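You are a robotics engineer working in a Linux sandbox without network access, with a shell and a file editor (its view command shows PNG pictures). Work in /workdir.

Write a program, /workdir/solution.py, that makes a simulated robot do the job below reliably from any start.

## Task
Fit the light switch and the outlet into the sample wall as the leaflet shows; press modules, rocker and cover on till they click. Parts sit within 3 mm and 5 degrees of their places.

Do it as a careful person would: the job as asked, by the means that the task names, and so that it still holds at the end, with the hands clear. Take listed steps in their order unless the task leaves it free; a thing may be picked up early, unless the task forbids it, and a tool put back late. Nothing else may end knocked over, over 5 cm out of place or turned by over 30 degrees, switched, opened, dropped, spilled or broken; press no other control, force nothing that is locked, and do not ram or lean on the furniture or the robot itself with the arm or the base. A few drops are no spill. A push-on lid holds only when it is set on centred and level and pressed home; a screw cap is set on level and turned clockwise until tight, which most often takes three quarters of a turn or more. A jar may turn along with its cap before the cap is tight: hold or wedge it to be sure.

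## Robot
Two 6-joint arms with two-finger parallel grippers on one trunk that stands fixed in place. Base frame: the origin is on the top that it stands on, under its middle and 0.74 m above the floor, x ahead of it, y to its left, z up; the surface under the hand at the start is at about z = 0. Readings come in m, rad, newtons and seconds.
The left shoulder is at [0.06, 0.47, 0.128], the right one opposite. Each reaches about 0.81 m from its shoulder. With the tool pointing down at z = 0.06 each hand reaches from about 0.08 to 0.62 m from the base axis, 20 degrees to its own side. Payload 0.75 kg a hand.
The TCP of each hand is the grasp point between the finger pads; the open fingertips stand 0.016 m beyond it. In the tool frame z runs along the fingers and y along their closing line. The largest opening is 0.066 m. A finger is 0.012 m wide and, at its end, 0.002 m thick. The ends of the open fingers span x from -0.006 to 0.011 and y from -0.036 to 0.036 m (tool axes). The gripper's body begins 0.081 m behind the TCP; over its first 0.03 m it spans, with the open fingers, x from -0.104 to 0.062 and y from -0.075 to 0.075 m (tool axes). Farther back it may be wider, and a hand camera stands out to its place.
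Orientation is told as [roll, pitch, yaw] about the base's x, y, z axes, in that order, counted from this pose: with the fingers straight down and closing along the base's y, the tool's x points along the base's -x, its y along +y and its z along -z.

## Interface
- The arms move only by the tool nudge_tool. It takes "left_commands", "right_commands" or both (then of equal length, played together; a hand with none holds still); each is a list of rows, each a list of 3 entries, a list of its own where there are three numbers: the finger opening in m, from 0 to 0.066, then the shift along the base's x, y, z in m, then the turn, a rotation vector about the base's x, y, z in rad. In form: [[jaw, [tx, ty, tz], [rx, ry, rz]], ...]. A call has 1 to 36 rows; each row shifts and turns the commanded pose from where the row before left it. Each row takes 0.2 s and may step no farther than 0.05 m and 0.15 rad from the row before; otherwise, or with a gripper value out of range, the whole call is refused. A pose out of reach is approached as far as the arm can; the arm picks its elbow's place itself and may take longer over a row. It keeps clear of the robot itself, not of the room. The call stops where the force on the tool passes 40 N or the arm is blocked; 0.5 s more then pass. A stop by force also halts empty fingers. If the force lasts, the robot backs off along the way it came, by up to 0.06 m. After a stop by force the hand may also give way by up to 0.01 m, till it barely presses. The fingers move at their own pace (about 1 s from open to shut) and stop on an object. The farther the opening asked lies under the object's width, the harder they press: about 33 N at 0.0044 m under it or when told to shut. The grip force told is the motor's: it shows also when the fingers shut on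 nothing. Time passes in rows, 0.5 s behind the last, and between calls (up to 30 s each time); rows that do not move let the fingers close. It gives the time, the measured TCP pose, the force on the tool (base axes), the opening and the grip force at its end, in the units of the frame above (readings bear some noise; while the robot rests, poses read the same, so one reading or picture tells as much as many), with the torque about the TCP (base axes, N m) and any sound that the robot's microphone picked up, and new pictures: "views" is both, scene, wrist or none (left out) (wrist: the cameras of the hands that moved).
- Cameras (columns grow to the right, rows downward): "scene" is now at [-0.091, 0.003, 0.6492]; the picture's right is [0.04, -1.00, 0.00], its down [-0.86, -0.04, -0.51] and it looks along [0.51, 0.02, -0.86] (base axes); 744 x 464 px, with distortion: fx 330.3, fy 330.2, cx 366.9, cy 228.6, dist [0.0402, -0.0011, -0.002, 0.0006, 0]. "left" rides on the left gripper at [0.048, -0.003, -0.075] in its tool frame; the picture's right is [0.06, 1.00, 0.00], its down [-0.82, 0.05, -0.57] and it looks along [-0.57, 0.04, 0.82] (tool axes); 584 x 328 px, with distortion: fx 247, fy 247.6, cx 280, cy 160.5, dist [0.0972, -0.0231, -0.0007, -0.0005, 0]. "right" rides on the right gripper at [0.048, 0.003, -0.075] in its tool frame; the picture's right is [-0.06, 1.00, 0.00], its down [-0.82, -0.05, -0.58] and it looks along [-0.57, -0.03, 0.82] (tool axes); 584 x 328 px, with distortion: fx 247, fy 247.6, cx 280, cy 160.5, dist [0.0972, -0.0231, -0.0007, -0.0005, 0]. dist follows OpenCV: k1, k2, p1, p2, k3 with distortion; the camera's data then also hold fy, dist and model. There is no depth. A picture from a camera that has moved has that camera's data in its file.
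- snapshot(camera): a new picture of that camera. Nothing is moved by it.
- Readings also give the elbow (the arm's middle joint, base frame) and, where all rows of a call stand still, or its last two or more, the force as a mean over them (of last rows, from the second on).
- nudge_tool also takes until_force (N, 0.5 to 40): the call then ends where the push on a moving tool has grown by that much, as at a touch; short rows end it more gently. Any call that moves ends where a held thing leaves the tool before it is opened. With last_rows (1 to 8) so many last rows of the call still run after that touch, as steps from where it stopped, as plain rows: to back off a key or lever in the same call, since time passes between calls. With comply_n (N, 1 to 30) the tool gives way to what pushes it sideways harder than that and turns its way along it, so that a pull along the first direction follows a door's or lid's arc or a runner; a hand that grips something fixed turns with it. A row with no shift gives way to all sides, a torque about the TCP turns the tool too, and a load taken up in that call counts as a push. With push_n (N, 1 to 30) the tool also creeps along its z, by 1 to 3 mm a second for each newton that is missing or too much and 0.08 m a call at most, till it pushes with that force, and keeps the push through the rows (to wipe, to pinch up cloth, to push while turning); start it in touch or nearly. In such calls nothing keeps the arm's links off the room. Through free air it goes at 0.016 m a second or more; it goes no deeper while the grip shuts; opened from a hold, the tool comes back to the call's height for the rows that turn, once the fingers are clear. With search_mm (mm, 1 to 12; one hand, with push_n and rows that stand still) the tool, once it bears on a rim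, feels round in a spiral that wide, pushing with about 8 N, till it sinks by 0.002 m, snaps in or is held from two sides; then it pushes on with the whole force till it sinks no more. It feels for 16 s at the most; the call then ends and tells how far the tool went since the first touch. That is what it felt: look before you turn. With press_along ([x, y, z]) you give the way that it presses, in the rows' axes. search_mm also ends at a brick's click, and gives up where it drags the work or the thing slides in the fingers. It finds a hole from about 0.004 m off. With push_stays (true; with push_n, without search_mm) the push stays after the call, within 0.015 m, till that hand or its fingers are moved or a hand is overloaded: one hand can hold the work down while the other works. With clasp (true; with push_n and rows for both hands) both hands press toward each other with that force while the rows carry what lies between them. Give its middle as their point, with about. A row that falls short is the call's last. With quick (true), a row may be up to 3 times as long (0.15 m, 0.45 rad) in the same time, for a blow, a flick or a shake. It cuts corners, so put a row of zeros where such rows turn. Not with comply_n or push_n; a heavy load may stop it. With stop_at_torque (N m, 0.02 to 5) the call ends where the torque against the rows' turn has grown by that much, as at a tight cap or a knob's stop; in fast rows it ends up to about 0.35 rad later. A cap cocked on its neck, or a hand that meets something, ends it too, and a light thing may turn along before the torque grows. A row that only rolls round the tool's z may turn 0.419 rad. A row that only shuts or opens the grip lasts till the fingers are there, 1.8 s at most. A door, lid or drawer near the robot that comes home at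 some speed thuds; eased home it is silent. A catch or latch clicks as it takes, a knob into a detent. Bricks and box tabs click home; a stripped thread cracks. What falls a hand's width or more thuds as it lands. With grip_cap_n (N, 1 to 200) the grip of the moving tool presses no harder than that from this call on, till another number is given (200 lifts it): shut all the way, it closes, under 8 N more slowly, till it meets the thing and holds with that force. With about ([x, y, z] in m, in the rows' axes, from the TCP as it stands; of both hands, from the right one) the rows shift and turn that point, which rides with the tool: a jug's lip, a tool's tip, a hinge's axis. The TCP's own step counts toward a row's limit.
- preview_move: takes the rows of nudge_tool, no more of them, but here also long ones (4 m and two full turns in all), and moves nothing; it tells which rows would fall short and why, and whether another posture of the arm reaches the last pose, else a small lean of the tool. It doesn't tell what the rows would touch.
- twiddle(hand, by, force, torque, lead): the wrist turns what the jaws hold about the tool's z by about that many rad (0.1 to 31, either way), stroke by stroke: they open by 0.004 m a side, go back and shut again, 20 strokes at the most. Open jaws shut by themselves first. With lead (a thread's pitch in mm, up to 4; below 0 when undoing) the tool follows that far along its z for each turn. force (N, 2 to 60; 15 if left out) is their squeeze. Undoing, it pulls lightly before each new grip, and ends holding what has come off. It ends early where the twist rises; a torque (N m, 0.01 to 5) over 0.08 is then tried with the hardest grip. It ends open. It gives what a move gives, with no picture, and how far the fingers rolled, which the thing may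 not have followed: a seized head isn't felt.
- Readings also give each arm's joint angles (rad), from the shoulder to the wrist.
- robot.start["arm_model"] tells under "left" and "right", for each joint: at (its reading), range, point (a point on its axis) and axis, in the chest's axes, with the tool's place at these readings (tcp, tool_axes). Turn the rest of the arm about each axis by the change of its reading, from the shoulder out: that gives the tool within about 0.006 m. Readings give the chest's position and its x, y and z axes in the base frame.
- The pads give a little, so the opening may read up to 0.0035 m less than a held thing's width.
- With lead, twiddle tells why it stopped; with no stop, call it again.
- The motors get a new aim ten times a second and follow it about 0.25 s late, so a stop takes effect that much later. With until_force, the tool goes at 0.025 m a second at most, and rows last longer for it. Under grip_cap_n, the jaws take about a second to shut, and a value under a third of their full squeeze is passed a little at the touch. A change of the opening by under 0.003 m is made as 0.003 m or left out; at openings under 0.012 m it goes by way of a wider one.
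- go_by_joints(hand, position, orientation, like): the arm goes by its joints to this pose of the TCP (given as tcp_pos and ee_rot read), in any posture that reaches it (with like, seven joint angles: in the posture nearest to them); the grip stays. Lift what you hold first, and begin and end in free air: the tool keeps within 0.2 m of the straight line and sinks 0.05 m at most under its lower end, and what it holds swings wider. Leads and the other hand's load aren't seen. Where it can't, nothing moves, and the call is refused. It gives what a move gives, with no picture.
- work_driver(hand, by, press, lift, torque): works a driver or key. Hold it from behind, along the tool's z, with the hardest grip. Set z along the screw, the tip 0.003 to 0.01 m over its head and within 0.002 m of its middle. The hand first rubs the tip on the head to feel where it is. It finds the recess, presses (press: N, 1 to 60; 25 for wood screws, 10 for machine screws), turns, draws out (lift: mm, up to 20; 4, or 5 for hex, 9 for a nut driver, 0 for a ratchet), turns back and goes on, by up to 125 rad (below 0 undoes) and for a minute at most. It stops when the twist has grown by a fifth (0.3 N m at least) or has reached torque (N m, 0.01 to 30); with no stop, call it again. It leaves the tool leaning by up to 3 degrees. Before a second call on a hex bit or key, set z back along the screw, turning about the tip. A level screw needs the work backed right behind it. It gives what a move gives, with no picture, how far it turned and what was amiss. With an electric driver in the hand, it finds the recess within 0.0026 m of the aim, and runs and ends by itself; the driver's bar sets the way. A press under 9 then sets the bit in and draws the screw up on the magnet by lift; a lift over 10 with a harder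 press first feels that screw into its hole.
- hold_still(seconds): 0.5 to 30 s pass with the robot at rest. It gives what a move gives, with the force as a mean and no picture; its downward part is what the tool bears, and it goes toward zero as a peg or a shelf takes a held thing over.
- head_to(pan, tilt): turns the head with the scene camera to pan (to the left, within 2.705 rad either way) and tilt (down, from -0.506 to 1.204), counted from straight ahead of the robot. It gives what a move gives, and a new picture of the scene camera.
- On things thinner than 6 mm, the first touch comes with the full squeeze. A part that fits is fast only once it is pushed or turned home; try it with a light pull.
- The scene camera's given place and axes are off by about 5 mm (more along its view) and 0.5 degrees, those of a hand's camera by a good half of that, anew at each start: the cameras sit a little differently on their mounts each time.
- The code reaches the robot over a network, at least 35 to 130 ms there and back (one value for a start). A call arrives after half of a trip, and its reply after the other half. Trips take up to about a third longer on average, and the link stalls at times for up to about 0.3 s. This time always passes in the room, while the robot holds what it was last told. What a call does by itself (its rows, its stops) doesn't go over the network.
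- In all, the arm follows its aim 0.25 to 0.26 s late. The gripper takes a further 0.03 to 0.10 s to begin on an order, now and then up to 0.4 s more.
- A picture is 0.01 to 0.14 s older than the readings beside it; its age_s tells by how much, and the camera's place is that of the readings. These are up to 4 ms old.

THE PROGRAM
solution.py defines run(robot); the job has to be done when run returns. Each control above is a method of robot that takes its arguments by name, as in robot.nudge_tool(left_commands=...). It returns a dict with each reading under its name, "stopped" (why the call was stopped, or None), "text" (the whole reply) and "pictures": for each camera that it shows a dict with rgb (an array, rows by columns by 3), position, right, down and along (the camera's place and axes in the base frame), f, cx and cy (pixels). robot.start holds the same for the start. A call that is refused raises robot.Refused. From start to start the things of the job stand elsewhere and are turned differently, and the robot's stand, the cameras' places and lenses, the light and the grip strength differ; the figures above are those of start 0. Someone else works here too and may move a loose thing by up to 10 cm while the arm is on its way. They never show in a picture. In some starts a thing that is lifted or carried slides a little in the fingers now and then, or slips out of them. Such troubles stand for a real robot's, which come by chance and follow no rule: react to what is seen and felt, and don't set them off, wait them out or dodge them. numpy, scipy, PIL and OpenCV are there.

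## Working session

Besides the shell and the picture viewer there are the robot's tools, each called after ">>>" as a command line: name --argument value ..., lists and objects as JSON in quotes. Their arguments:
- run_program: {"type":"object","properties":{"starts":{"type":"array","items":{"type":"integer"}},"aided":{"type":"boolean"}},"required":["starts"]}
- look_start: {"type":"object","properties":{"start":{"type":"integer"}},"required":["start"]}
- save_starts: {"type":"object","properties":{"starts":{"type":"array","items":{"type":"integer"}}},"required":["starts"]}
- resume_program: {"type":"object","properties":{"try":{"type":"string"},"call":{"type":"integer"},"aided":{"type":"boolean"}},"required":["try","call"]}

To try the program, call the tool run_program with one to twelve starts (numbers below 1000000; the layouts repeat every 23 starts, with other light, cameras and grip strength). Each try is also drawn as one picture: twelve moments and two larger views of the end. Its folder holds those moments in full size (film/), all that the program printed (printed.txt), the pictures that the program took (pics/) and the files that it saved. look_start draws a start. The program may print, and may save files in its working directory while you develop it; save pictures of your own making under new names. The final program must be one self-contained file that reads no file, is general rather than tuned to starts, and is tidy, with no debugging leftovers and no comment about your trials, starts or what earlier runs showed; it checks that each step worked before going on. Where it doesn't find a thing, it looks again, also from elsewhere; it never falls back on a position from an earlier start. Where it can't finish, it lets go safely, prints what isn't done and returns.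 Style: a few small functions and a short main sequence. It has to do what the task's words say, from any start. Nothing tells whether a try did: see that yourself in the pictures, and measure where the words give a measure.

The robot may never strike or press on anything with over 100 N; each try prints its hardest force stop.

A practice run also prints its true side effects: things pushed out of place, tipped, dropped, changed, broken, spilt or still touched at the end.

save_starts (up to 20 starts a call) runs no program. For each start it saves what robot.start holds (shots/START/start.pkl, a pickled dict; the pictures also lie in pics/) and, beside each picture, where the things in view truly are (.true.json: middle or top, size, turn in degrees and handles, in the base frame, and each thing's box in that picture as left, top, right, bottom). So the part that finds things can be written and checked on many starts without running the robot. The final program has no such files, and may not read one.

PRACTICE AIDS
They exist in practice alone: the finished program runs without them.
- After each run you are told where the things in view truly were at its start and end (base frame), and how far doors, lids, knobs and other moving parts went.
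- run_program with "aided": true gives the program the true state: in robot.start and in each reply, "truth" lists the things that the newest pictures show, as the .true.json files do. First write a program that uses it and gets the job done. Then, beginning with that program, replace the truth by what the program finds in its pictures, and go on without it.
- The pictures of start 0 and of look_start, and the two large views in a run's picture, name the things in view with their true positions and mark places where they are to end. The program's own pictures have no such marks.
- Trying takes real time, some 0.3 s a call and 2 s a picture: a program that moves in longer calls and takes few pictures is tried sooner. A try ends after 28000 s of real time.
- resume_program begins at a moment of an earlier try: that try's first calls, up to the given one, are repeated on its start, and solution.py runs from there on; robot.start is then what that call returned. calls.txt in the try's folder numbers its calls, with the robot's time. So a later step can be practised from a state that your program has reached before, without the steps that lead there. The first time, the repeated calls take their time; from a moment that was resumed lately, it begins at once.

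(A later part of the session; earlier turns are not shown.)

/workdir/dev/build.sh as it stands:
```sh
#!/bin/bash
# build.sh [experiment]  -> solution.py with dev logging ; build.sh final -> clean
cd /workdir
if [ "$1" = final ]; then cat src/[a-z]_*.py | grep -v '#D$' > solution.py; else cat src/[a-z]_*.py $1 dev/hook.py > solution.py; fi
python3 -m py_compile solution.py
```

```bash
cd /workdir && cat src/c_hand.py src/d_bench.py
```

```text
# ---------------------------------------------------------------- moving
# A hand's pose is that of the point between its fingertips, with z up the fingers,
# y along their closing line and the camera on the side of -x.

TIP = pose((-0.0045, 0, -0.0153))
OPEN = 0.066
HAND_LENGTH = 0.2153                                    # from the fingertips to the wrist
LONGEST = 0.596                                         # from the shoulder to the wrist, with the elbow still bent
REACH = 0.588                                           # the same, at which an arm still works well
JOINTS = [0, 1, 3, 4, 5, 6]                             # the joints that move
SHOULDER, WRIST = 1, [3, 4, 5]                          # of these, the ones that move finely
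FINE = [SHOULDER, *WRIST]
FRICTION = np.array([4.5, 7, 7.5, 1, 1, 3]) * 1e-3      # rad by which a joint trails its command
STIFFNESS = np.array([43, 265, 227, 78, 37, 10])        # N m per rad


class Arm:
    """Geometry of one arm."""

    def __init__(self, start, side):
        model, chest = start["arm_model"][side], start["chest position"]
        self.rest = np.array(model["at"])[JOINTS]
        self.pivots = np.array(model["point"])[JOINTS] + chest
        self.axes = np.array(model["axis"])[JOINTS]
        self.axes /= norm(self.axes, axis=1, keepdims=True)
        axes = Rotation.from_matrix(np.transpose(model["tool_axes"]) * (-1, 1, -1))
        self.rest_pose = pose(np.add(model["tcp"], chest), turn=axes.as_rotvec()) @ TIP
        self.shoulder = self.pivots[1]

    def chain(self, angles):
        """The hand's pose at these joint angles, and how it changes with each."""
        T, pivots, axes = np.eye(4), [], []
        for pivot, axis, change in zip(self.pivots, self.axes, angles - self.rest):
            pivots.append(apply(T, pivot))
            axes.append(T[:3, :3] @ axis)
            T = T @ pose(pivot, turn=axis * change) @ pose(-pivot)
        T = T @ self.rest_pose
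        return T, np.c_[np.cross(axes, T[:3, 3] - pivots), axes].T

    def solve(self, goal, angles):
        for _ in range(6):
            T, slopes = self.chain(angles)
            error = difference(T, goal)
            if norm(error) < 1e-5:
                break
            step = np.linalg.solve(slopes.T @ slopes + 1e-5 * np.eye(6), slopes.T @ error)
            angles = angles + step * min(1, 0.4 / norm(step))
            angles[2] = max(angles[2], 0.3)
        return angles

    def span(self, T):
        """From the shoulder to the wrist, with the hand at T."""
        return (T @ up(HAND_LENGTH))[:3, 3] - self.shoulder

    def within_reach(self, T):
        """The pose T, drawn toward the shoulder if the arm would have to straighten for it."""
        span = self.span(T)
        share = min(np.sqrt(LONGEST ** 2 - span[2] ** 2) / norm(span[:2]), 1)
        return pose((share - 1) * span * (1, 1, 0)) @ T

    def bearing(self, position):
        return np.arctan2(position[1] - self.shoulder[1], position[0] - self.shoulder[0])

    def twist(self, T):
        return wrap(yaw_of(T) - self.bearing(T[:3, 3]))

    def strain(self, T):
        """How awkward the low pose T is: too far, too near the arm's foot, twisted, tilted, or in line with the arm."""
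        away, twist = (T[:3, 3] - self.shoulder) * (1, 1, 0), abs(self.twist(T))
        too_far = max(norm(self.span(up(0.025) @ T)) - REACH, 0)
        too_near = max(0.148 + 0.052 * min(twist, 1) - norm(away), 0)
        in_line = max(-T[:3, 2] @ away / norm(away) - 0.35, 0)
        return 1000 * (too_far + too_near) + 40 * in_line + 0.2 * twist + (tilt_of(T) / (30 * DEG)) ** 2

    def path(self, start, goal, step):
        """Poses along a straight line, turning the way that keeps the wrist off its end stop."""
        ends = [np.r_[T[:3, 3], self.twist(T), turn_of(pose(yaw=-yaw_of(T)) @ T)] for T in (start, goal)]
        change = ends[1] - ends[0]
        turn = change[3] + self.bearing(goal[:3, 3]) - self.bearing(start[:3, 3])
        count = int(max(norm(change[:3]) / step, np.hypot(turn, norm(change[4:])) / 0.1)) + 1
        return [pose(p[:3], p[3] + self.bearing(p)) @ pose(turn=p[4:])
                for p in np.linspace(*ends, count + 1)[1:]]


class Hand(Arm):
    def __init__(self, robot, side):
        super().__init__(robot.start, side)
        self.robot, self.side = robot, side
        self.error = np.zeros(6)        # true pose against the read one
        self.wall_error = None          # the same when it was last over the wall
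        self.lead = np.zeros(6)         # command against the joints
        self.opening, self.view, self.mount = OPEN, None, None
        self.part, self.held = None, None       # what it holds, and where
        self.clicks = 0                         # catches heard to take, less those heard to let go
        self.read(robot.start)

    def read(self, reply):
        self.reply = reply
        turn = Rotation.from_euler("xyz", reply[f"{self.side}_ee_rot"]).as_rotvec()
        self.reading = pose(reply[f"{self.side}_tcp_pos"], turn=turn) @ TIP
        self.angles = self.solve(self.reading, np.array(reply[f"{self.side}_joint angles"])[JOINTS])
        self.width = reply[f"{self.side}_grip_width"]
        self.load = reply.get(f"{self.side}_mean force", reply[f"{self.side}_force"])[2]
        self.clicks += str(reply.get("heard")).count("snap") - str(reply.get("heard")).count("pop")
        if reply.get("heard") or reply.get("stopped"): note("  !!", self.side, reply.get("heard"), reply.get("stopped"), reply["clock"]) #D
        if self.side in reply["pictures"] and self.mount is not None:
            self.view = View(reply["pictures"][self.side], self.pose @ self.mount)
            self.mask_fingers()

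    @property
    def pose(self):
        return displaced(self.reading, self.error)

    @property
    def cargo(self):
        """Pose of the held part, or of the empty hand."""
        return self.pose @ self.held if self.part else self.pose

    def correct(self, seen, known):
        """Learn where the hand truly is from a thing that is seen off its known pose."""
        self.error = difference(self.reading, known @ inv(seen) @ self.pose)
        self.view.pose = self.pose @ self.mount

    def calibrate(self):
        """Find the camera's true place on the hand from the fingertips in its newest picture."""
        view, edges = View(self.reply["pictures"][self.side]), finger_edges(self.width)
        guess = search_edges(view, edges, self.reading, span=8, rise=10)[0]
        fit = fit_edges(view, edges, guess, (3, 3, 3, 0.3, 0.3, 0.3))
        note('calibrate', self.side, fit.share) #D
        if fit.share > 0.8:
            self.mount = inv(fit.pose) @ view.pose

    def mask_fingers(self):
        y = self.width / MM / 2
        tip = [(-5, y, 0), (5, y, 0), (-5, y + 1.6, 0), (-17, y + 26, 60), (26, y + 5, 60), (26, y + 26, 60)]
        root = [(-14, y + 14, 45), (-14, y + 70, 45), (60, y + 70, 75), (60, y + 6, 75), (21, y + 4, 45)]
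        for corners in (tip, root):
            for side in (1, -1):
                self.view.ignore(self.pose, np.array(corners) * (1, side, 1) * MM)

    def rows(self, commands):
        """Rows that go through these joint commands, split where a step is too long."""
        poses, rows = [self.chain(angles)[0] @ inv(TIP) for angles in commands], []
        for step in map(difference, poses, poses[1:]):
            count = int(max(norm(step[:3]) / 0.048, norm(step[3:]) / 0.145)) + 1
            rows += [[self.opening, (step[:3] / count).tolist(), (step[3:] / count).tolist()]] * count
        return rows

    def send(self, commands, look=False, pause=0, slack=FRICTION):
        """Take the command through these joint angles; a lead beyond `slack` counts as sag."""
        rows = self.rows([self.angles + self.lead, *commands])
        rows += [[self.opening, [0.0] * 3, [0.0] * 3]] * max(pause, look)
        aim = commands[-1] if commands else self.angles + self.lead
        for first in range(0, len(rows), 36):
            views = "wrist" if look and first + 36 >= len(rows) else "none"
            try:
                self.read(self.robot.nudge_tool(**{f"{self.side}_commands": rows[first:first + 36]}, views=views))
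            except self.robot.Refused as refusal:
                raise Trouble(f"a move was refused: {refusal}")
            if self.reply["stopped"]:
                self.lead = np.zeros(6)
                raise Stopped(self.reply["stopped"])
        self.lead = np.clip(aim - self.angles, -slack, slack)

    def plan(self, goals, step=0.03):
        """Joint commands that lead through the goals, each joint ahead by as much as it trails."""
        commands, angles, lead, here = [], self.angles, self.lead, self.reading
        for goal in goals:
            goal = displaced(goal, -self.error)
            for point in self.path(here, goal, step):
                change = self.solve(self.within_reach(point), angles) - angles
                ahead = np.where(abs(change) > 0.003, np.sign(change) * FRICTION, np.clip(lead, -FRICTION, FRICTION))
                if not commands and norm(ahead - lead) > 0.005:
                    commands.append(angles + 0.8 * ahead + 0.2 * lead)
                angles, lead = angles + change, ahead
                commands.append(angles + lead)
            here = goal
        return commands

    def reaches(self, goal):
        """Whether the robot would let the hand come down to this pose."""
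        goal = displaced(goal, -self.error)
        way = [self.reading, *self.path(self.reading, up(0.1) @ goal, 0.1)[2::3], up(0.1) @ goal, goal @ up(-0.005)]
        way = [T @ inv(TIP) for T in way]
        rows = [[OPEN, step[:3].tolist(), step[3:].tolist()] for step in map(difference, way, way[1:])]
        return "every row is in reach" in self.robot.preview_move(**{f"{self.side}_commands": rows})["text"]

    def move(self, *goals, look=False, step=0.03):
        self.send(self.plan(goals, step), look)

    def look(self):
        self.send([], look=True)

    def grip(self, opening):
        self.opening = float(min(opening, OPEN))
        self.send([], pause=2)

    def miss(self, goal):
        """Shift and turn that the held part, or the empty hand, still needs to be at the goal."""
        return difference(self.cargo, goal)

    def carry(self, *goals, **options):
        self.move(*[goal @ inv(self.held) if self.part else goal for goal in goals], **options)

    def fine(self, shift, turn):
        """Changes of the shoulder and the wrist that shift the cargo and turn it about the upright."""
        slopes, change = self.chain(self.angles)[1], np.zeros(6)
        slopes[:3] += np.cross(slopes[3:].T, self.cargo[:3, 3] - self.pose[:3, 3]).T
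        change[FINE] = np.linalg.solve(slopes[[0, 1, 2, 5]][:, FINE], [*shift, turn])
        return change

    def trim(self, goal, sink=0.0):
        """Take out a small error with the wrist and sink with the shoulder; the other joints move in jerks."""
        miss = self.miss(goal)
        change = self.fine((*0.7 * miss[:2], -sink), miss[5])
        lead = self.lead + change
        lead[WRIST] = np.clip(lead[WRIST], -0.02, 0.02)
        if sink:
            way = np.sign(change[SHOULDER])
            lead[SHOULDER] = way * max(FRICTION[SHOULDER], way * self.lead[SHOULDER]) + change[SHOULDER]
        self.send([self.angles + lead], slack=np.inf)

    def bend(self, force):
        """Change of the joints' commands that makes the fingertips push with this force where they are."""
        return np.dot(force, self.chain(self.angles)[1][:3]) / STIFFNESS

    def wiggle(self, push, sink):
        """Push harder sideways by this force, and sway the wrist to all sides while the shoulder sinks."""
        phase = np.arange(12) * np.pi / 6
        sways = np.c_[np.sin(3 * phase), np.sin(2 * phase), np.sin(4 * phase)] * (2.8 * MM, 2.8 * MM, 0.7 * DEG)
        sways = [*sways, np.zeros(3)]
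        self.send([self.angles + self.lead + self.bend(push) + self.fine((*sway[:2], -down), sway[2])
                   for sway, down in zip(sways, np.linspace(0, sink, len(sways)))], slack=np.inf)

    def settle(self, goal, sideways=0.7 * MM, upright=2.5 * MM):
        """Bring the held part, or the empty hand, to the goal by the readings."""
        for attempt in range(9):
            miss = self.miss(goal)
            if attempt < 6 and (abs(miss[2]) > upright or norm(miss[:2]) > 3 * MM or norm(miss[3:5]) > 1.1 * DEG):
                self.carry(goal, step=0.008)
            elif norm(miss[:2]) > sideways or abs(miss[5]) > 0.35 * DEG:
                self.trim(goal)
            else:
                break
        note("    settle", attempt, self.miss(goal) * U) #D

    def press(self, force):
        """Bear down with this force, or until something clicks."""
        clicks = self.clicks
        for _ in range(3):
            if self.clicks > clicks or self.load > force - 2:
                break
            bend = self.bend((0, 0, self.load - force))
            self.send([self.angles + self.lead + bend * share for share in np.arange(1, 6) / 5], pause=3, slack=np.inf)
            note("    press", force, round(self.load, 1), self.reply[self.side + "_force"], self.cargo[:3, 3] * 1e3, turn_of(pose(yaw=-yaw_of(self.cargo)) @ self.cargo) / DEG, self.clicks) #D

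    def ease(self):
        self.send([self.angles + self.lead * share for share in (0.6, 0.3, 0)])

# ---------------------------------------------------------------- the table

TRAVEL = 0.12           # height of the empty fingertips on their way
CARRY = 0.085           # height of a part's foot on its way
FLIP_LEAN, FLIP_TILT = 35, -78      # degrees: the hand's lean on a part that is upside down, and when it lets go
TRIES = 12              # fresh beginnings of a step before it is given up
PANS = (0.0, 0.6, -0.6)
LOOKOUTS = ((0.32, 0.08), (0.17, 0.15), (0.3, 0.3))     # of the left hand; the right one's are opposite


def gap(points, T, half):
    """Level distance of points from a box's footprint; below 0 inside it."""
    return (abs(apply(inv(T), points)[..., :2]) - np.array(half) * MM).max(-1)


def footprint(T, back, front, side):
    """Points that fill a level rectangle, given in mm about the pose T."""
    x, y = np.meshgrid(np.linspace(-back, front, 9), np.linspace(-side, side, 17))
    return apply(T, np.c_[x.ravel(), y.ravel(), 0 * x.ravel()] * MM)


BODY = np.vstack([footprint(up(z), 62, front, 75) for z, front in ((0.096, 104), (0.126, 104), (0.25, 62))])


def lookouts(hand):
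    return [pose((x, y * np.sign(hand.shoulder[1]), 0.2)) for x, y in LOOKOUTS]


def on_table(T):
    return T[2, 3] < 0.02 and tilt_of(T) < 10 * DEG


def has_tumbled(face, T):
    return face in BACKS or tilt_of(T) > 30 * DEG


class Bench:
    """The robot's hands, and what is known of the things on the table."""

    def __init__(self, robot):
        self.robot = robot
        self.hands = [Hand(robot, side) for side in ("left", "right")]
        self.worker = None      # the hand that was last at work on the wall
        self.wall = None        # pose of the wall's top
        self.loose = {}         # where the loose parts were last seen; one that is upside down goes by its back
        self.misses = {face: [] for face in PARTS + BACKS}      # where they were looked for in vain
        self.handled = set()
        self.released = None    # where the fingers last parted from a thing
        self.fitted = []        # parts in their seats
        self.silent = []        # of these, the ones that would not click
        self.scene = None       # the last survey's picture
        self.clutter = None     # where the table is neither bare nor taken by a known thing

    @property
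    def clicks_due(self):
        expected = sum(bool(part.press_at) and part not in self.silent for part in self.fitted)
        return expected > sum(hand.clicks for hand in self.hands)

    def is_missing(self, part):
        return part not in self.fitted and not any(face in self.loose for face in part.faces)

    def seat(self, part):
        return self.wall @ pose(np.array(part.seat) * MM)

    def obstacles(self, part):
        """All known things but this part, with their poses."""
        things = [(WALL, self.wall), *self.loose.items(), *[(other, self.seat(other)) for other in self.fitted]]
        return [(thing, T) for thing, T in things if thing is not part]

    def park(self, hand):
        rest = pose((0.3, 0.85 * hand.shoulder[1], 0.24))
        if norm(hand.miss(rest)[:3]) > 0.04:
            hand.move(levelled(hand.pose, max(hand.pose[2, 3], TRAVEL)), rest)

    def other(self, hand):
        return self.hands[1 - self.hands.index(hand)]

    def make_way(self, hand):
        self.park(self.other(hand))

    def survey(self, pan=0.0):
        """Look at the whole table with the arms out of the way."""
        for hand in self.hands:
            self.park(hand)
        self.scene = view = View(self.robot.head_to(pan=pan, tilt=1.1)["pictures"]["scene"])
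        if self.wall is None:
            score, guess = spot(view, WALL, WALL_HEIGHT)
            if score < 0.3:
                return
            self.wall = levelled(track(view, WALL, guess, (8, 8, 1, 0.3, 0.3, 3)).pose, WALL_HEIGHT)
        self.loose = {}
        self.spot_parts(view)
        if self.clutter is None:
            wood = colour_maps(view, view.pixels(up(0), TABLE))["wood"]
            self.clutter = (wood < 0.5) & (gap(TABLE, self.wall, WALL.half) > 0.05)
            for part, T in self.loose.items():
                self.clutter &= gap(TABLE, T, part.half) > 0.035

    def stranger(self, part):
        """Where the last survey shows something new on the table that may be this part, if anywhere."""
        for thing, T in self.obstacles(part):
            self.scene.ignore(T, thing.corners)
        at = self.scene.pixels(up(0), TABLE)
        new = (colour_maps(self.scene, at)["wood"] < 0.5) & (self.scene.lookup(self.scene.blind, at) == 0)
        new &= cv2.blur(self.clutter * 1.0, (7, 7)) < 0.01
        score = cv2.blur(new * 1.0, (15, 15)) * np.exp(-(norm(TABLE - self.released[:3, 3], axis=-1) / 0.35) ** 2)
        place = TABLE.reshape(-1, 3)[score.argmax()]
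        note("  stranger", round(score.max(), 2), place * 1e3) #D
        return pose(place + 0.03 * (self.scene.pose[:3, 3] - place)) if score.max() > 0.25 else None

    def spot_parts(self, view):
        """Note the missing parts that this picture shows flat on the table, but not where one was missed twice."""
        free = (gap(TABLE, self.wall, WALL.half) > 0.015) & (norm(TABLE, axis=-1) > 0.075)
        for hand in self.hands:
            free &= norm((TABLE - hand.shoulder)[..., :2], axis=-1) > 0.11
        for part in PARTS:
            if self.is_missing(part):
                misses = sum(gap(TABLE, T, (20, 20)) < 0 for T in self.misses[part])
                score, T = spot(view, part, allowed=free & (misses < 2))
                note("spot", part.name, round(float(score), 2), T is not None and T[:2, 3] * 1e3) #D
                if score > 0.4:
                    self.loose[part] = T

    def clutter_at(self, points):
        cells = np.clip((points - TABLE[0, 0])[:, :2] / CELL, 0, np.array(TABLE.shape[1::-1]) - 1).astype(int)
        return self.clutter[cells[:, 1], cells[:, 0]].mean()

    def clearance(self, T, opening, part):
        """Level gap between the fingers at pose T and the things beside a part."""
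        gaps = []
        for thing, place in self.obstacles(part):
            depth = (place[2, 3] - T[2, 3]) / MM + thing.top
            if depth > -2:
                fingers = footprint(T, 5 + 0.2 * depth, 5 + 0.35 * depth, opening / MM / 2 + 2 + 0.45 * depth)
                gaps.append(gap(fingers, place, thing.half).min())
        return min(gaps, default=1.0)

    def headroom(self, T):
        """Least height of the gripper's body, with the hand at T, over the table and the things on it."""
        points = apply(T, BODY)
        tops = [(gap(points, place, thing.half) < 0.015) * (place[2, 3] + thing.top * MM)
                for thing, place in self.obstacles(None)]
        return (points[:, 2] - np.max(tops, 0)).min()

    def outward(self, T):
        """Level direction that leads from T straight away from the wall, or from an arm's foot if one is near."""
        for hand in self.hands:
            away = (T[:3, 3] - hand.shoulder) * (1, 1, 0)
            if norm(away) < 0.21:
                return away / norm(away)
        local = (inv(self.wall) @ T)[:2, 3]
        axis = np.argmax(abs(local) - np.array(WALL.half) * MM)
        return self.wall[:3, axis] * np.sign(local[axis])

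    def way_out(self, part, T):
        """Shift that draws a part from under the wall's overhang, if it lies there."""
        outline = footprint(T, part.half[0], part.half[0], part.half[1])
        distance = 0.0
        while on_table(T) and gap(outline + distance * self.outward(T), self.wall, WALL.half).min() < 0.008:
            distance += 0.004
        return distance * self.outward(T)

    def grasp(self, hand, part, T):
        """The hand's best pose on a part that lies at T, its opening, and how far the part has to be dragged first."""
        drags = (0, 0.02, 0.03, 0.04, 0.06) if on_table(T) else (0,)
        leans = (0, 20, 35, 50, 60) if has_tumbled(part, T) else (0,) if on_table(T) else (0, 10, -10, 20, -20)
        best_lean = FLIP_LEAN if part in BACKS else 0
        options = []
        for quarter, drag, lean in product(range(4), drags, leans):
            width = part.grip_widths[quarter % 2] * MM
            depth = part.grip_z + 6.5 * abs(np.sin(lean * DEG))
            grasp = pose((0, 0, depth * MM), quarter * QUARTER) @ pose(turn=(0, lean * DEG, 0))
            opening = min(width + 0.014, OPEN)
            there = pose(drag * self.outward(T)) @ T @ grasp
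            if width and abs(hand.twist(there)) < 160 * DEG:
                level = levelled(there, there[2, 3])
                cost = (200 * max(0.012 - self.clearance(level, opening, part), 0)
                        + 1000 * max(0.015 - self.headroom(there), 0) + hand.strain(there)
                        + 10 * self.clutter_at(footprint(level, 85, 115, 85)) + 0.25 * (quarter % 2)
                        + 1.8 * (drag > 0) + 20 * drag + 8 * (lean != best_lean) + 0.03 * abs(lean))
                options.append((cost, there, grasp, opening, drag))
        options.sort(key=lambda option: option[0])
        return next((option for option in options if option[0] < 20 and hand.reaches(option[1])), options[0])[2:]

    def stretch(self, hand, part, T):
        """How far the arm must stretch to carry a part over the place T."""
        return norm(hand.span(up(CARRY - T[2, 3]) @ T @ up(part.grip_z * MM)))

    def nearest_hand(self, part, *places):
        return min(self.hands, key=lambda hand: max(self.stretch(hand, part, T) for T in places))

    def crowding(self, part, T, margin):
        """How badly a part at T, with a margin in mm round it, would crowd the other things."""
        area = footprint(T, part.half[0] + margin, part.half[0] + margin, part.half[1] + margin)
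        room = min(gap(area, place, thing.half).min() for thing, place in self.obstacles(part))
        return 100 * max(0.02 - room, 0) + 10 * self.clutter_at(area)

    def relay_place(self, part):
        """A bare place on the table that both hands reach."""
        def cost(T):
            stretch = max(self.stretch(hand, part, T) for hand in self.hands)
            return (self.crowding(part, T, 15) + 200 * max(stretch - REACH + 0.01, 0) + stretch
                    + 5 * self.clutter_at(footprint(T, 110, 110, 110)))

        return min((pose((x, y, 0), yaw_of(self.wall)) for x in np.arange(0.12, 0.36, 0.01)
                    for y in np.arange(-0.12, 0.121, 0.01)), key=cost)

    def tipping_place(self, hand, tilted):
        """A bare place on the table beside which there is room for the hand, tilted so and across its arm."""
        def cost(T):
            return (self.crowding(hand.part, T, 45) + 200 * max(0.01 - self.headroom(T @ tilted), 0)
                    + 10 * self.clutter_at(apply(T @ tilted, BODY)) + 0.1 * abs(hand.bearing(T[:3, 3])))

        return min((pose(hand.shoulder * (1, 1, 0), bearing * DEG) @ pose((distance, 0, 0), twist)
                    for bearing in range(-100, 101, 5) for distance in (0.27, 0.3, 0.34, 0.38, 0.42)
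                    for twist in (QUARTER, -QUARTER)), key=cost)
```

```bash
cd /workdir && cat src/e_steps.py
```

```text
# ---------------------------------------------------------------- looking

def key_share(fit, part):
    return fit.share_of(slice(-sum(map(len, part.key)), None), 8)


def merit(fit, part):
    return fit.share + key_share(fit, part)


def see_wall(bench, hand, span=6, cover=None):
    """Learn from the newest picture where the hand truly is over the wall."""
    cover = (hand.part, hand.cargo) if hand.part else cover
    doubt = (8, 8, 6, 2.5, 2.5, 4) if span > 6 else (2, 2, 2, 0.7, 0.7, 1)
    wall = wall_with([part for part in bench.fitted if not cover or part is not cover[0]])
    fit = track(hand.view, wall, bench.wall, doubt, span, cover=cover)
    note("  wall", round(fit.share, 2), fit.seen.sum(), difference(bench.wall, fit.pose) * U, fit.spread * U) #D
    if fit.share < 0.5 and fit.share_of(slice(len(WALL.rim[0])), 130) < 0.7:
        raise Trouble("the wall is not seen from the hand")
    hand.correct(fit.pose, bench.wall)
    hand.wall_error = hand.error


def see_loose(bench, hand, part, span, turns=(0,)):
    """Where the part lies in the hand's newest picture, turned by one of the turns."""
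    guess = bench.loose.pop(part)
    low = on_table(guess)
    options = (dict(doubt=(6, 6, 5, 1.5, 1.5, 5)) if low else
               dict(doubt=(6, 6, 6, 7, 7, 6), rise=span // 3, turn=span // 2, on_wood=False))
    cover = (WALL, bench.wall) if gap(guess[:3, 3], bench.wall, WALL.half) > 0 else None
    fits = [track(hand.view, part, guess @ pose(yaw=turn), span=span, cover=cover, **options) for turn in turns]
    fit = max(fits, key=lambda f: merit(f, part))
    note("  see", part.name, [(round(float(f.share), 2), round(float(key_share(f, part)), 2)) for f in fits], difference(guess, fit.pose) * U) #D
    clear = part in BACKS or all(key_share(fit, part) - key_share(f, part) > 0.3 for f in fits if f is not fit)
    if fit.share < (0.65 if low else 0.55) or not clear:
        bench.misses[part].append(guess)
        raise Trouble(f"the {part.name} is not where it was seen")
    bench.loose[part] = fit.pose
    if on_table(fit.pose) and tilt_of(fit.pose) < 7 * DEG:
        bench.loose[part] = levelled(fit.pose, 0)
        hand.correct(fit.pose, bench.loose[part])
    return bench.loose[part]


def see_held(hand, on_wood=False):
    """Where the part sits in the fingers in the newest picture; it may have slid."""
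    fits = []
    for lean in (0, 8, -8):
        guess = hand.pose @ pose(turn=(0, lean * DEG, 0)) @ hand.held
        fits.append(track(hand.view, hand.part, guess, (1.5, 1.5, 2, 2, 2, 1.5), 4, 8, 2, on_wood=on_wood))
        if fits[-1].share > 0.7:
            break
    fit = max(fits, key=lambda f: f.share)
    note("  held", round(fit.share, 2), difference(hand.held, inv(hand.pose) @ fit.pose) * U, (inv(hand.pose) @ fit.pose)[:3, 3] * 1e3) #D
    if fit.share < 0.5:
        raise Trouble(f"the {hand.part.name} is not seen in the fingers")
    hand.held = inv(hand.pose) @ fit.pose


def overlook(bench, hand):
    """Look at the whole wall with the empty hand."""
    side = np.sign(hand.shoulder[1])
    bench.make_way(hand)
    hand.opening = OPEN
    if hand.wall_error is not None:
        hand.error = hand.wall_error
    hand.move(levelled(hand.pose, max(hand.pose[2, 3], TRAVEL)),
              bench.wall @ pose((-0.1 * side, 0, 0.075), np.pi * (side < 0)), look=True)
    see_wall(bench, hand, span=26)


def wall_tour(bench):
    """Take pictures of the wall from both ends; yield the hand that took each."""
    for hand in sorted(bench.hands, key=lambda hand: norm(hand.span(bench.released))):
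        overlook(bench, hand)
        yield hand


def round_tour(bench, place):
    """Take slanting pictures of a place on the table from all sides; yield the hand that took each."""
    hand = min(bench.hands, key=lambda hand: norm(hand.span(place)))
    hand.error, hand.opening = hand.wall_error, OPEN
    inward = np.arctan2(*-bench.outward(place)[1::-1])
    for turn in (0, 60, 120, 180, -60, -120):
        T = pose((*place[:2, 3], TRAVEL), inward + turn * DEG) @ pose((-0.125, 0, 0))
        if abs(hand.twist(T)) < 165 * DEG and hand.strain(T) < 60 and bench.clutter_at(footprint(T, 62, 104, 75)) < 0.4:
            hand.move(T, look=True)
            yield hand


def sightings(bench, view, face, middle, spread):
    """Good fits of a face that lies anyhow within a region, in plain view and not where another part is."""
    for guess, turn in product(hunt(view, face, middle, spread), face.turns):
        fit = track(view, face, guess @ pose(yaw=turn), (5, 5, 6, 7, 7, 6), on_wood=False)
        centre = (fit.pose @ up(face.top * MM / 2))[:3, 3]
        if (min(fit.share, key_share(fit, face)) > (0.72 if face in BACKS else 0.58)
                and all(abs(apply(inv(middle), centre)) < np.add(spread, 0.008))
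                and view.lookup(view.blind, view.pixels(fit.pose, face.edges()[:, :3])).mean() < 0.4
                and all(gap(centre, T, other.half) > -0.008 for other, T in bench.loose.items() if other is not FRAME)):
            yield fit


def search(bench, part, tour, middle, spread):
    """Look through a region for a part that has left the fingers: it may have tumbled, or fallen into its seat."""
    finds = []
    for hand in tour:
        finds += [(merit(fit, face), face, fit.pose, hand) for face in part.faces
                  for fit in sightings(bench, hand.view, face, middle, spread)]
        finds.sort(key=lambda find: -find[0])
        note("  hunt", [(round(float(m), 2), f.name, T[:3, 3] * 1e3, round(tilt_of(T) / DEG)) for m, f, T, _ in finds[:1]]) #D
        if finds and finds[0][0] > 1.75:
            break
    for _, face, T, hand in finds[:1]:
        off = inv(bench.seat(part)) @ T
        if face is part and norm(off[:3, 3]) < 6 * MM and abs(wrap(yaw_of(off), np.pi)) < 5 * DEG:
            bench.fitted.append(part)
            bench.worker = hand
        else:
            bench.loose[face] = T


def recover(bench, part):
    """Look for a part that has left the fingers on the wall, then wherever something new lies on the table."""
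    search(bench, part, wall_tour(bench), bench.wall @ up(0.013), (0.13, 0.085, 0.024))
    if bench.is_missing(part):
        bench.survey()
        if bench.is_missing(part) or bench.misses[part]:
            bench.loose.pop(part, None)
            place = bench.stranger(part)
            spread = 0.1 if place is None else 0.02 + part.half[0] * MM / 2
            place = levelled(bench.released if place is None else place, 0.018)
            search(bench, part, round_tour(bench, place), place, (spread, spread, 0.024))


def seek(bench, part):
    """Look for a missing part, at last with the head turned several ways and then from above."""
    if bench.is_missing(part) and not bench.handled.isdisjoint(part.faces):
        recover(bench, part)
    for pan in PANS:
        if bench.is_missing(part):
            bench.survey(pan)
    for hand in bench.hands:
        for lookout in lookouts(hand):
            if bench.is_missing(part):
                bench.make_way(hand)
                hand.move(lookout, look=True)
                bench.spot_parts(hand.view)
    if bench.is_missing(part):
        bench.misses[part].clear()
        raise Trouble(f"the {part.name} is not in sight")


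def prepare(bench):
    """Find the wall, and let each hand learn where its camera sits and the way to the wall."""
    for hand in bench.hands:
        for lookout in [None, *lookouts(hand)[::-1]]:
            if hand.mount is None:
                if lookout is not None:
                    hand.move(lookout, look=True)
                hand.calibrate()
        if hand.mount is None:
            raise Trouble(f"the {hand.side} camera does not show the fingertips")
    bench.wall = None
    for pan in PANS:
        if bench.wall is None:
            bench.survey(pan)
    if bench.wall is None:
        raise Trouble("the wall is not in sight")
    for hand in bench.hands:
        overlook(bench, hand)


# ---------------------------------------------------------------- picking

def inspect(bench, hand, part):
    """Take a close look at a loose part, from another height after each miss."""
    T = bench.loose[part]
    grasp = bench.grasp(hand, part, T)[0]
    distance = (0.07, 0.09, 0.055)[len(bench.misses[part]) % 3]
    above = T @ grasp @ pose((-0.01, 0, (part.top - part.grip_z) * MM + distance))
    hand.opening = OPEN
    if not on_table(T):
        hand.error = hand.wall_error
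    hand.move(levelled(hand.pose, max(hand.pose[2, 3], TRAVEL)), levelled(above, max(above[2, 3], TRAVEL)), above,
              look=True)
    return see_loose(bench, hand, part, 26, part.turns)


def drag_clear(bench, hand, part):
    """Put the closed fingertips on a part that has no room for the hand round it, and drag it into the open."""
    T = bench.loose[part]
    drag, outward = bench.grasp(hand, part, T)[2], bench.outward(T)
    touch = pose(T[:3, 3] + 0.012 * outward + (0, 0, part.top * MM), hand.bearing(T[:3, 3]))
    hand.opening = 0.002
    hand.move(levelled(touch, hand.pose[2, 3]), up(0.012) @ touch, step=0.015)
    lower(hand, touch, 3 - part.top, firmness=4)
    hand.move(pose(drag * outward - (0, 0, 0.005)) @ hand.pose, step=0.005)
    note("  dragged", drag, hand.miss(touch) * U, hand.reply[hand.side + "_force"]) #D
    let_go(bench, hand, 0)
    bench.loose[part] = pose(drag * outward) @ T


def pick(bench, hand, part):
    bench.make_way(hand)
    T = inspect(bench, hand, part)
    for _ in range(2):
        if bench.grasp(hand, part, T)[2]:
            drag_clear(bench, hand, part)
            T = inspect(bench, hand, part)
    grasp, hand.opening, _ = bench.grasp(hand, part, T)
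    over = up((part.top - part.grip_z + 9) * MM / np.cos(tilt_of(grasp)))
    hand.move(T @ grasp @ up(0.045) @ over, T @ grasp @ over, look=True)
    T = see_loose(bench, hand, part, 10)
    hand.settle(T @ grasp @ over, 1 * MM, 4 * MM)
    hand.move(T @ grasp @ up(0.002), step=0.005, look=True)
    T = see_loose(bench, hand, part, 4)
    hand.settle(T @ grasp, 1.5 * MM, 1.2 * MM)
    hand.grip(0)
    bench.handled.add(part)
    del bench.loose[part]
    width = part.grip_widths[round(yaw_of(grasp) / QUARTER) % 2] * MM
    note("  width", hand.width, width, hand.miss(T @ grasp) * U) #D
    if abs(hand.width + 0.001 - width) > 0.003:
        raise Trouble(f"the fingers missed the {part.name}")
    hand.part, hand.held = part, pose((inv(hand.pose) @ T)[:3, 3] * (1, 0, 1), turn=-turn_of(grasp))
    way_out = bench.way_out(part, T)
    note("  way out", way_out * 1e3) #D
    drawn = [pose(way_out + (0, 0, 0.002)) @ hand.pose] if way_out.any() else []
    hand.move(*drawn, pose(way_out + (0, 0, 0.02)) @ hand.pose, step=0.01, look=True)
    see_held(hand, on_wood=on_table(T))


def let_go(bench, hand, room=11):
    """Take the load off, open the fingers by `room` mm and draw them straight up."""
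    hand.ease()
    bench.released, hand.part = hand.cargo, None
    hand.grip(hand.width + room * MM)
    hand.move(up(0.038) @ hand.pose, step=0.008)


def nearest_turn(hand, T):
    """Of a place and the same turned by half, the one that is easier for the wrist."""
    return min((T, T @ pose(yaw=np.pi)), key=lambda S: abs(hand.twist(S @ inv(hand.held))))


def put_down(bench, hand):
    """Set the held part on the table where both hands reach it."""
    part = hand.part
    place = nearest_turn(hand, bench.relay_place(part))
    hand.carry(levelled(hand.cargo, CARRY), up(CARRY) @ place, up(0.022) @ place)
    lower(hand, place, -15, firmness=5, step=4 * MM)
    let_go(bench, hand)
    bench.loose[part] = place


def tip_out(bench, hand):
    """Turn the held part as far toward right side up as the hand can, and let it go just over a bare place."""
    lean = round(tilt_of(hand.held) / DEG)
    tilt = FLIP_TILT if hand.part in BACKS and lean > FLIP_LEAN - 8 else min(lean, FLIP_LEAN)
    tilted = pose(turn=(0, tilt * DEG, 0))
    lowest = apply(tilted, np.vstack([BODY, apply(hand.held, hand.part.corners)]))[:, 2].min()
    tilted = up(0.012 - lowest) @ tilted
    goal = bench.tipping_place(hand, tilted) @ tilted
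    note("  tip", lean, tilt, goal[:3, 3] * 1e3, round(hand.twist(goal) / DEG), bench.headroom(goal)) #D
    hand.move(up(0.14 - hand.pose[2, 3]) @ hand.pose, levelled(goal, 0.14), up(0.08) @ goal)
    hand.move(goal, step=0.01)
    let_go(bench, hand)
    hand.move(up(0.14 - hand.pose[2, 3]) @ hand.pose, levelled(hand.pose, 0.14))


def set_right(bench, part):
    """Find a part and, as long as it lies on its side or upside down, pick it up and turn it."""
    for _ in range(5):
        seek(bench, part)
        tumbled = [face for face in part.faces if face in bench.loose and has_tumbled(face, bench.loose[face])]
        if not tumbled:
            return
        hand = bench.nearest_hand(tumbled[0], bench.loose[tumbled[0]])
        pick(bench, hand, tumbled[0])
        tip_out(bench, hand)
    raise Trouble(f"the {part.name} does not stay right side up")


def fetch(bench, part):
    """Get the part into a hand that reaches its seat, by way of the other hand if need be."""
    places = bench.loose[part], bench.seat(part)
    hand = bench.nearest_hand(part, *places)
    note("fetch", part.name, hand.side, np.array([bench.stretch(hand, part, T) for T in places]), hand.reply["clock"]) #D
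    if max(bench.stretch(hand, part, T) for T in places) > REACH:
        giver, hand = (bench.nearest_hand(part, T) for T in places)
        if giver is not hand or not on_table(places[0]):
            pick(bench, giver, part)
            put_down(bench, giver)
    pick(bench, hand, part)
    return hand


# ---------------------------------------------------------------- fitting

def height(hand, seat):
    return -hand.miss(seat)[2] / MM


def line_up(bench, hand, goal):
    """Bring the held part to the goal over the wall, going by the pictures."""
    for _ in range(4):
        hand.settle(goal, 1.2 * MM)
        hand.look()
        see_held(hand)
        see_wall(bench, hand)
        note("    off", hand.miss(goal) * U) #D
        if norm(hand.miss(goal)[:2]) < 2 * MM and abs(height(hand, goal)) < 3.5:
            break
    hand.settle(goal, 0.6 * MM, 4 * MM)


def lower(hand, goal, floor, firmness=8, step=2 * MM):
    """Sink in small steps, keeping to the goal's axis, until `floor` mm over it or until held up."""
    stalls = 0
    while height(hand, goal) > floor and stalls < (2 if hand.load > firmness else 7):
        before = height(hand, goal)
        hand.trim(goal, sink=step)
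        stalls = stalls + 1 if before - height(hand, goal) < 0.5 else 0
        note("    lower", hand.miss(goal) * U, hand.reply[hand.side + "_force"], round(hand.lead[1] * 1e3)) #D


def leaning(hand, seat):
    """Pose in which the held part is lowered to its seat, and the way that it is then pushed.

    It starts short of the seat and is pushed away from the shoulder, where a loaded arm drifts anyway.
    """
    part = hand.part
    way = np.sign((seat[:3, 3] - hand.shoulder) @ seat[:3, :3]) * (1, 1, 0)
    slope = way[:2] * part.lean * DEG
    return seat @ pose(-1.4 * MM * way * bool(part.push), turn=(slope[1], -slope[0], 0)), seat[:3, :3] @ way / norm(way)


def work_in(hand, seat):
    """Dip the part's low corner into the opening, then push and wiggle until the rest follows."""
    part, (leant, way) = hand.part, leaning(hand, seat)
    inside = part.entry - part.depth
    lower(hand, leant, part.entry + 1.3 if part.push else inside, firmness=3)
    if height(hand, seat) > inside:
        hand.trim(seat)
    for turn in range(8):
        if height(hand, seat) <= inside or hand.load > 10 or norm(hand.miss(seat)[:2]) > 4 * MM:
            break
        hand.wiggle(way * part.push * (turn < 4), sink=1.5 * MM)
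        note("    wiggle", (inv(seat) @ hand.cargo)[:3, 3] * 1e3, turn_of(inv(seat) @ hand.cargo) / DEG, way @ seat[:3, :3], hand.reply[hand.side + "_force"], round(hand.lead[1] * 1e3)) #D
    return height(hand, seat) < part.entry - part.depth / 2


def insert(bench, hand):
    """Set the held part into its opening; where it catches on the rim, lift it and try again."""
    part = hand.part
    seat = nearest_turn(hand, bench.seat(part))
    start = up(part.hover * MM) @ leaning(hand, seat)[0]
    hand.carry(levelled(hand.cargo, max(hand.cargo[2, 3], CARRY)))
    hand.error = hand.wall_error
    hand.carry(levelled(seat, CARRY), look=True)
    see_held(hand)
    see_wall(bench, hand, span=12)
    for _ in range(5):
        hand.carry(start, step=0.006)
        line_up(bench, hand, start)
        if work_in(hand, seat):
            return seat
        note("CAUGHT", part.name, hand.miss(seat) * U) #D
        hand.ease()
        hand.move(up(0.008) @ hand.pose, step=0.004)
    raise Trouble(f"the {part.name} does not go into its opening")


def press_home(bench, hand, seat):
    """Go down until held up, then press ever harder while a click is due."""
    lower(hand, seat, -3)
    with suppress(Stopped):
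        for force in range(10, 36, 5):
            if bench.clicks_due:
                hand.press(force)


def place(bench, part):
    """Bring the part to its seat; a module is pressed home while it is still held."""
    hand = bench.worker = fetch(bench, part)
    seat = insert(bench, hand)
    if part in (SWITCH, OUTLET):
        hand.carry(up(0.004) @ seat, step=0.005)
    bench.fitted.append(part)
    if part in (SWITCH, OUTLET):
        press_home(bench, hand, seat)
    let_go(bench, hand, part.room)


def look_at_seat(bench, part, distance):
    """Bring an empty hand over a fitted part, see where it truly is, and give that hand."""
    seat, hand = bench.seat(part), bench.worker
    if bench.stretch(hand, part, seat) > REACH and hand is not bench.nearest_hand(part, seat):
        hand = bench.worker = bench.other(hand)
        overlook(bench, hand)
    above = pose((*seat[:2, 3], WALL_HEIGHT + distance), yaw_of(hand.pose))
    hand.opening = OPEN
    hand.move(levelled(hand.pose, above[2, 3]), above, look=True)
    see_wall(bench, hand, span=8, cover=(part, seat))
    return hand


def check_seat(bench, part):
    """Make sure that the part lies in its seat; if not, it counts as loose again."""
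    seat = bench.seat(part)
    for distance in (0.05, 0.07):
        view = look_at_seat(bench, part, distance).view
        fit = track(view, replace(part, foot=()), seat, (3, 3, 4, 3, 3, 3), span=6, rise=8, on_wood=False)
        off = difference(seat, fit.pose)
        note("  check", part.name, round(fit.share, 2), off * U, fit.spread * U) #D
        if fit.share > 0.55 and norm(off[:2]) < 2.5 * MM and off[2] < part.entry * MM / 2 and norm(off[3:]) < 2.8 * DEG:
            return
    bench.fitted.remove(part)
    if fit.share > 0.55:
        bench.loose[part] = fit.pose
    raise Trouble(f"the {part.name} is not in its seat")


def press_on(bench, part):
    """Press on a fitted part with the fingertips."""
    hand = look_at_seat(bench, part, 0.04)
    top = pose(bench.seat(part)[:3, 3], yaw_of(hand.pose)) @ up(part.press_at[1] * MM)
    hand.opening = part.press_at[0] * MM
    hand.settle(up((part.top - part.press_at[1] + 9) * MM) @ top, 1 * MM, 2.5 * MM)
    press_home(bench, hand, top)
    hand.ease()
    hand.move(levelled(hand.pose, WALL_HEIGHT + 0.045), step=0.01)


def fit_part(bench, part):
    """Fit a part and press it till it clicks, and with it any that has come loose again."""
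    set_right(bench, part)
    if part not in bench.fitted:
        place(bench, part)
    if part is FRAME or bench.clicks_due:
        check_seat(bench, part)
    uppermost = {other.seat[0]: other for other in bench.fitted if other.press_at}.values()
    for other in 2 * sorted(uppermost, key=lambda other: other is not part):
        if bench.clicks_due:
            press_on(bench, other)
    if bench.clicks_due:
        bench.silent.append(part)
    note("FITTED", part.name, bench.clicks_due, [hand.clicks for hand in bench.hands]) #D


# ---------------------------------------------------------------- the job

def free_hands(bench):
    """Put down what is still held, and raise the open hands."""
    for hand in bench.hands:
        if hand.part:
            hand.grip(0)
        if hand.part and hand.part not in bench.fitted and hand.width > 0.008:
            (tip_out if hand.part in BACKS or tilt_of(hand.held) > 25 * DEG else put_down)(bench, hand)
        elif hand.part or hand.pose[2, 3] < CARRY:
            if hand.part: note("DROPPED", hand.part.name, hand.cargo[:3, 3] * 1e3) #D
            let_go(bench, hand, hand.part.room if hand.part else 4)
            hand.move(levelled(hand.pose, max(hand.pose[2, 3], TRAVEL)))


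def persist(bench, step, *arguments):
    """Do a step, beginning afresh with free hands after each trouble; tell whether it worked."""
    for _ in range(TRIES):
        try:
            free_hands(bench)
            step(bench, *arguments)
            return True
        except Trouble as trouble:
            print(f"Trouble: {trouble}")
    return False


def withdraw(bench):
    for hand in bench.hands:
        bench.park(hand)


def run(robot):
    bench = Bench(robot)
    done = []
    if persist(bench, prepare):
        done = list(takewhile(lambda part: persist(bench, fit_part, part), PARTS))
    persist(bench, withdraw)
    undone = [part.name for part in PARTS if part not in done or part in bench.silent]
    print("Not fitted or not clicked home: " + ", ".join(undone) if undone else "All parts are fitted and home.")
```

```bash
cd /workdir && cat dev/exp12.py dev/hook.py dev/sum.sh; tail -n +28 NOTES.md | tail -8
```

```text
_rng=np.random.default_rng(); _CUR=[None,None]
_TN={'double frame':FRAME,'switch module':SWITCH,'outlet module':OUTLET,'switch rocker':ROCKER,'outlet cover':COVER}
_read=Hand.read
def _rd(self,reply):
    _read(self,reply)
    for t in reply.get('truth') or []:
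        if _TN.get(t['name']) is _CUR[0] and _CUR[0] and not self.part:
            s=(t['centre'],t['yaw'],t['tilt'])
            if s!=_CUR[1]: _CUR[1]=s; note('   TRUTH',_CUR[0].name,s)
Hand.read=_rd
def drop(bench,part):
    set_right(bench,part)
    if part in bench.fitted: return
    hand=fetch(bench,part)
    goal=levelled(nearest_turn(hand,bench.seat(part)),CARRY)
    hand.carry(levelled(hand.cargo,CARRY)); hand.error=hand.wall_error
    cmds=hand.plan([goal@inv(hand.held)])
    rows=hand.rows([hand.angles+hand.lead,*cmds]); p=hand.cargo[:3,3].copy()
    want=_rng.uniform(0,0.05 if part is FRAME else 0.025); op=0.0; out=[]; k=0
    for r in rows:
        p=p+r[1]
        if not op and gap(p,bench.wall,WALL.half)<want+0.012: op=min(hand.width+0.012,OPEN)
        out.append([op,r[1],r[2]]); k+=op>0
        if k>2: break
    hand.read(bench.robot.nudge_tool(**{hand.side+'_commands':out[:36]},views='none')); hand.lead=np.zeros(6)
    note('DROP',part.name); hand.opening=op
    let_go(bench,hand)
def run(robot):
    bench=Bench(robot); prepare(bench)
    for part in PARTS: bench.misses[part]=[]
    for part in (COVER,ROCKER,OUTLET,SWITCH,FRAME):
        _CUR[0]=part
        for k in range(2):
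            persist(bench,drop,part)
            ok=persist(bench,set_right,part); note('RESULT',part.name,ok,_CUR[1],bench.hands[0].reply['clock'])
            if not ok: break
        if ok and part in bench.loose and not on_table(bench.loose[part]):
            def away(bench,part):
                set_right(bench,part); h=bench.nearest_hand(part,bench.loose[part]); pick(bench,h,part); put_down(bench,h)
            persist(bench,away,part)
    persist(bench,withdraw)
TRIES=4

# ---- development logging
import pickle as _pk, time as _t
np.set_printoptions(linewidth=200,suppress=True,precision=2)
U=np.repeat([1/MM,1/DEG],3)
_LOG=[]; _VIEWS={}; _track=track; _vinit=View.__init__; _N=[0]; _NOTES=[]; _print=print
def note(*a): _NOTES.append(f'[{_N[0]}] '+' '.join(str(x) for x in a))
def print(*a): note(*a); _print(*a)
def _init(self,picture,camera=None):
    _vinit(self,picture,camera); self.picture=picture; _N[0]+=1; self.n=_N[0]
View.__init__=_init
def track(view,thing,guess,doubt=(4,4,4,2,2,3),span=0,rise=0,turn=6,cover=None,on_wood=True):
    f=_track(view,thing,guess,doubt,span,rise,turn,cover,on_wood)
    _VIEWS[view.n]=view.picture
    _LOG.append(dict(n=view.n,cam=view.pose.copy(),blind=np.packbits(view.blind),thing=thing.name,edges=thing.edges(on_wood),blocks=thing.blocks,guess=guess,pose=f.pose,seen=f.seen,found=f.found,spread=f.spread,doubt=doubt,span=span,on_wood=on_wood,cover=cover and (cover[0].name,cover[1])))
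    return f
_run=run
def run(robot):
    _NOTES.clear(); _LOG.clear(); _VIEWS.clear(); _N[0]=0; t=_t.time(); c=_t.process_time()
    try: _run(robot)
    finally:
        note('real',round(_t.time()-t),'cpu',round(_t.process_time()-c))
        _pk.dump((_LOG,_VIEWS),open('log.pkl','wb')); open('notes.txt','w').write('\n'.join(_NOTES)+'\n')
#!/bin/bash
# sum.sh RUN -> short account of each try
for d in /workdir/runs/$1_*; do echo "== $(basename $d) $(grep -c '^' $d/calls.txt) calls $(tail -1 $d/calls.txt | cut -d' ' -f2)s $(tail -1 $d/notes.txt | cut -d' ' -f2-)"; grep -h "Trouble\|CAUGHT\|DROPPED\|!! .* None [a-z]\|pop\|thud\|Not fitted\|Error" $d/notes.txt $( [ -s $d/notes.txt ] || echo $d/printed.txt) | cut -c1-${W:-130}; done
```

```bash
cd /workdir && cp -r src /tmp/src_030 && dev/build.sh dev/exp12.py
```

```text
(no output)
```

>>> run_program --starts '[14,17]' --aided true

```text
start 14: the program ran to its end; ended at 615 s after 279 calls; force stops 0; side effects: none; picture: runs/031_start14/film.png
truly, at the start (base frame, m): double frame middle [0.153, 0.237, 0.005], turned -88.0 degrees; switch module middle [0.347, 0.149, 0.018], turned -114.0 degrees; outlet module middle [0.203, -0.244, 0.018], turned 34.0 degrees; switch rocker middle [0.116, -0.031, 0.005], turned 80.0 degrees; outlet cover middle [0.372, -0.371, 0.01], turned 61.0 degrees; switch and outlet leaflet middle [0.567, 0.004, 0.133], turned -90.0 degrees
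truly, at the end (base frame, m): double frame middle [0.171, 0.025, 0.013], turned -96.0 degrees; switch module middle [0.406, 0.106, 0.018], turned -104.0 degrees; outlet module middle [0.188, -0.235, 0.018], turned 39.0 degrees; switch rocker middle [0.19, -0.025, 0.005], turned 83.0 degrees; outlet cover middle [0.331, -0.236, 0.01], turned 78.0 degrees; new cartridge middle [0.25, -0.64, 0.032], turned -90.0 degrees
Trouble: the frame is not where it was seen

start 17: the program ran to its end; ended at 655 s after 305 calls; force stops 0; side effects: none; picture: runs/031_start17/film.png
truly, at the start (base frame, m): double frame middle [0.253, 0.274, 0.005], turned 113.0 degrees; switch module middle [0.141, 0.105, 0.018], turned 66.0 degrees; outlet module middle [0.398, -0.23, 0.018], turned -107.0 degrees; switch rocker middle [0.158, -0.118, 0.005], turned -164.0 degrees; outlet cover middle [0.035, -0.269, 0.01], turned 149.0 degrees; switch and outlet leaflet middle [0.581, 0.018, 0.133], turned -91.0 degrees
truly, at the end (base frame, m): double frame middle [0.171, 0.074, 0.005], turned 89.0 degrees; switch module middle [0.094, -0.052, 0.018], turned 17.0 degrees; outlet module middle [0.337, -0.226, 0.018], turned -95.0 degrees; switch rocker middle [0.168, -0.078, 0.005], turned 19.0 degrees; outlet cover middle [0.187, -0.152, 0.01], turned 74.0 degrees; new cartridge middle [0.25, -0.64, 0.032], turned -90.0 degrees
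Trouble: the outlet module is not where it was seen
```

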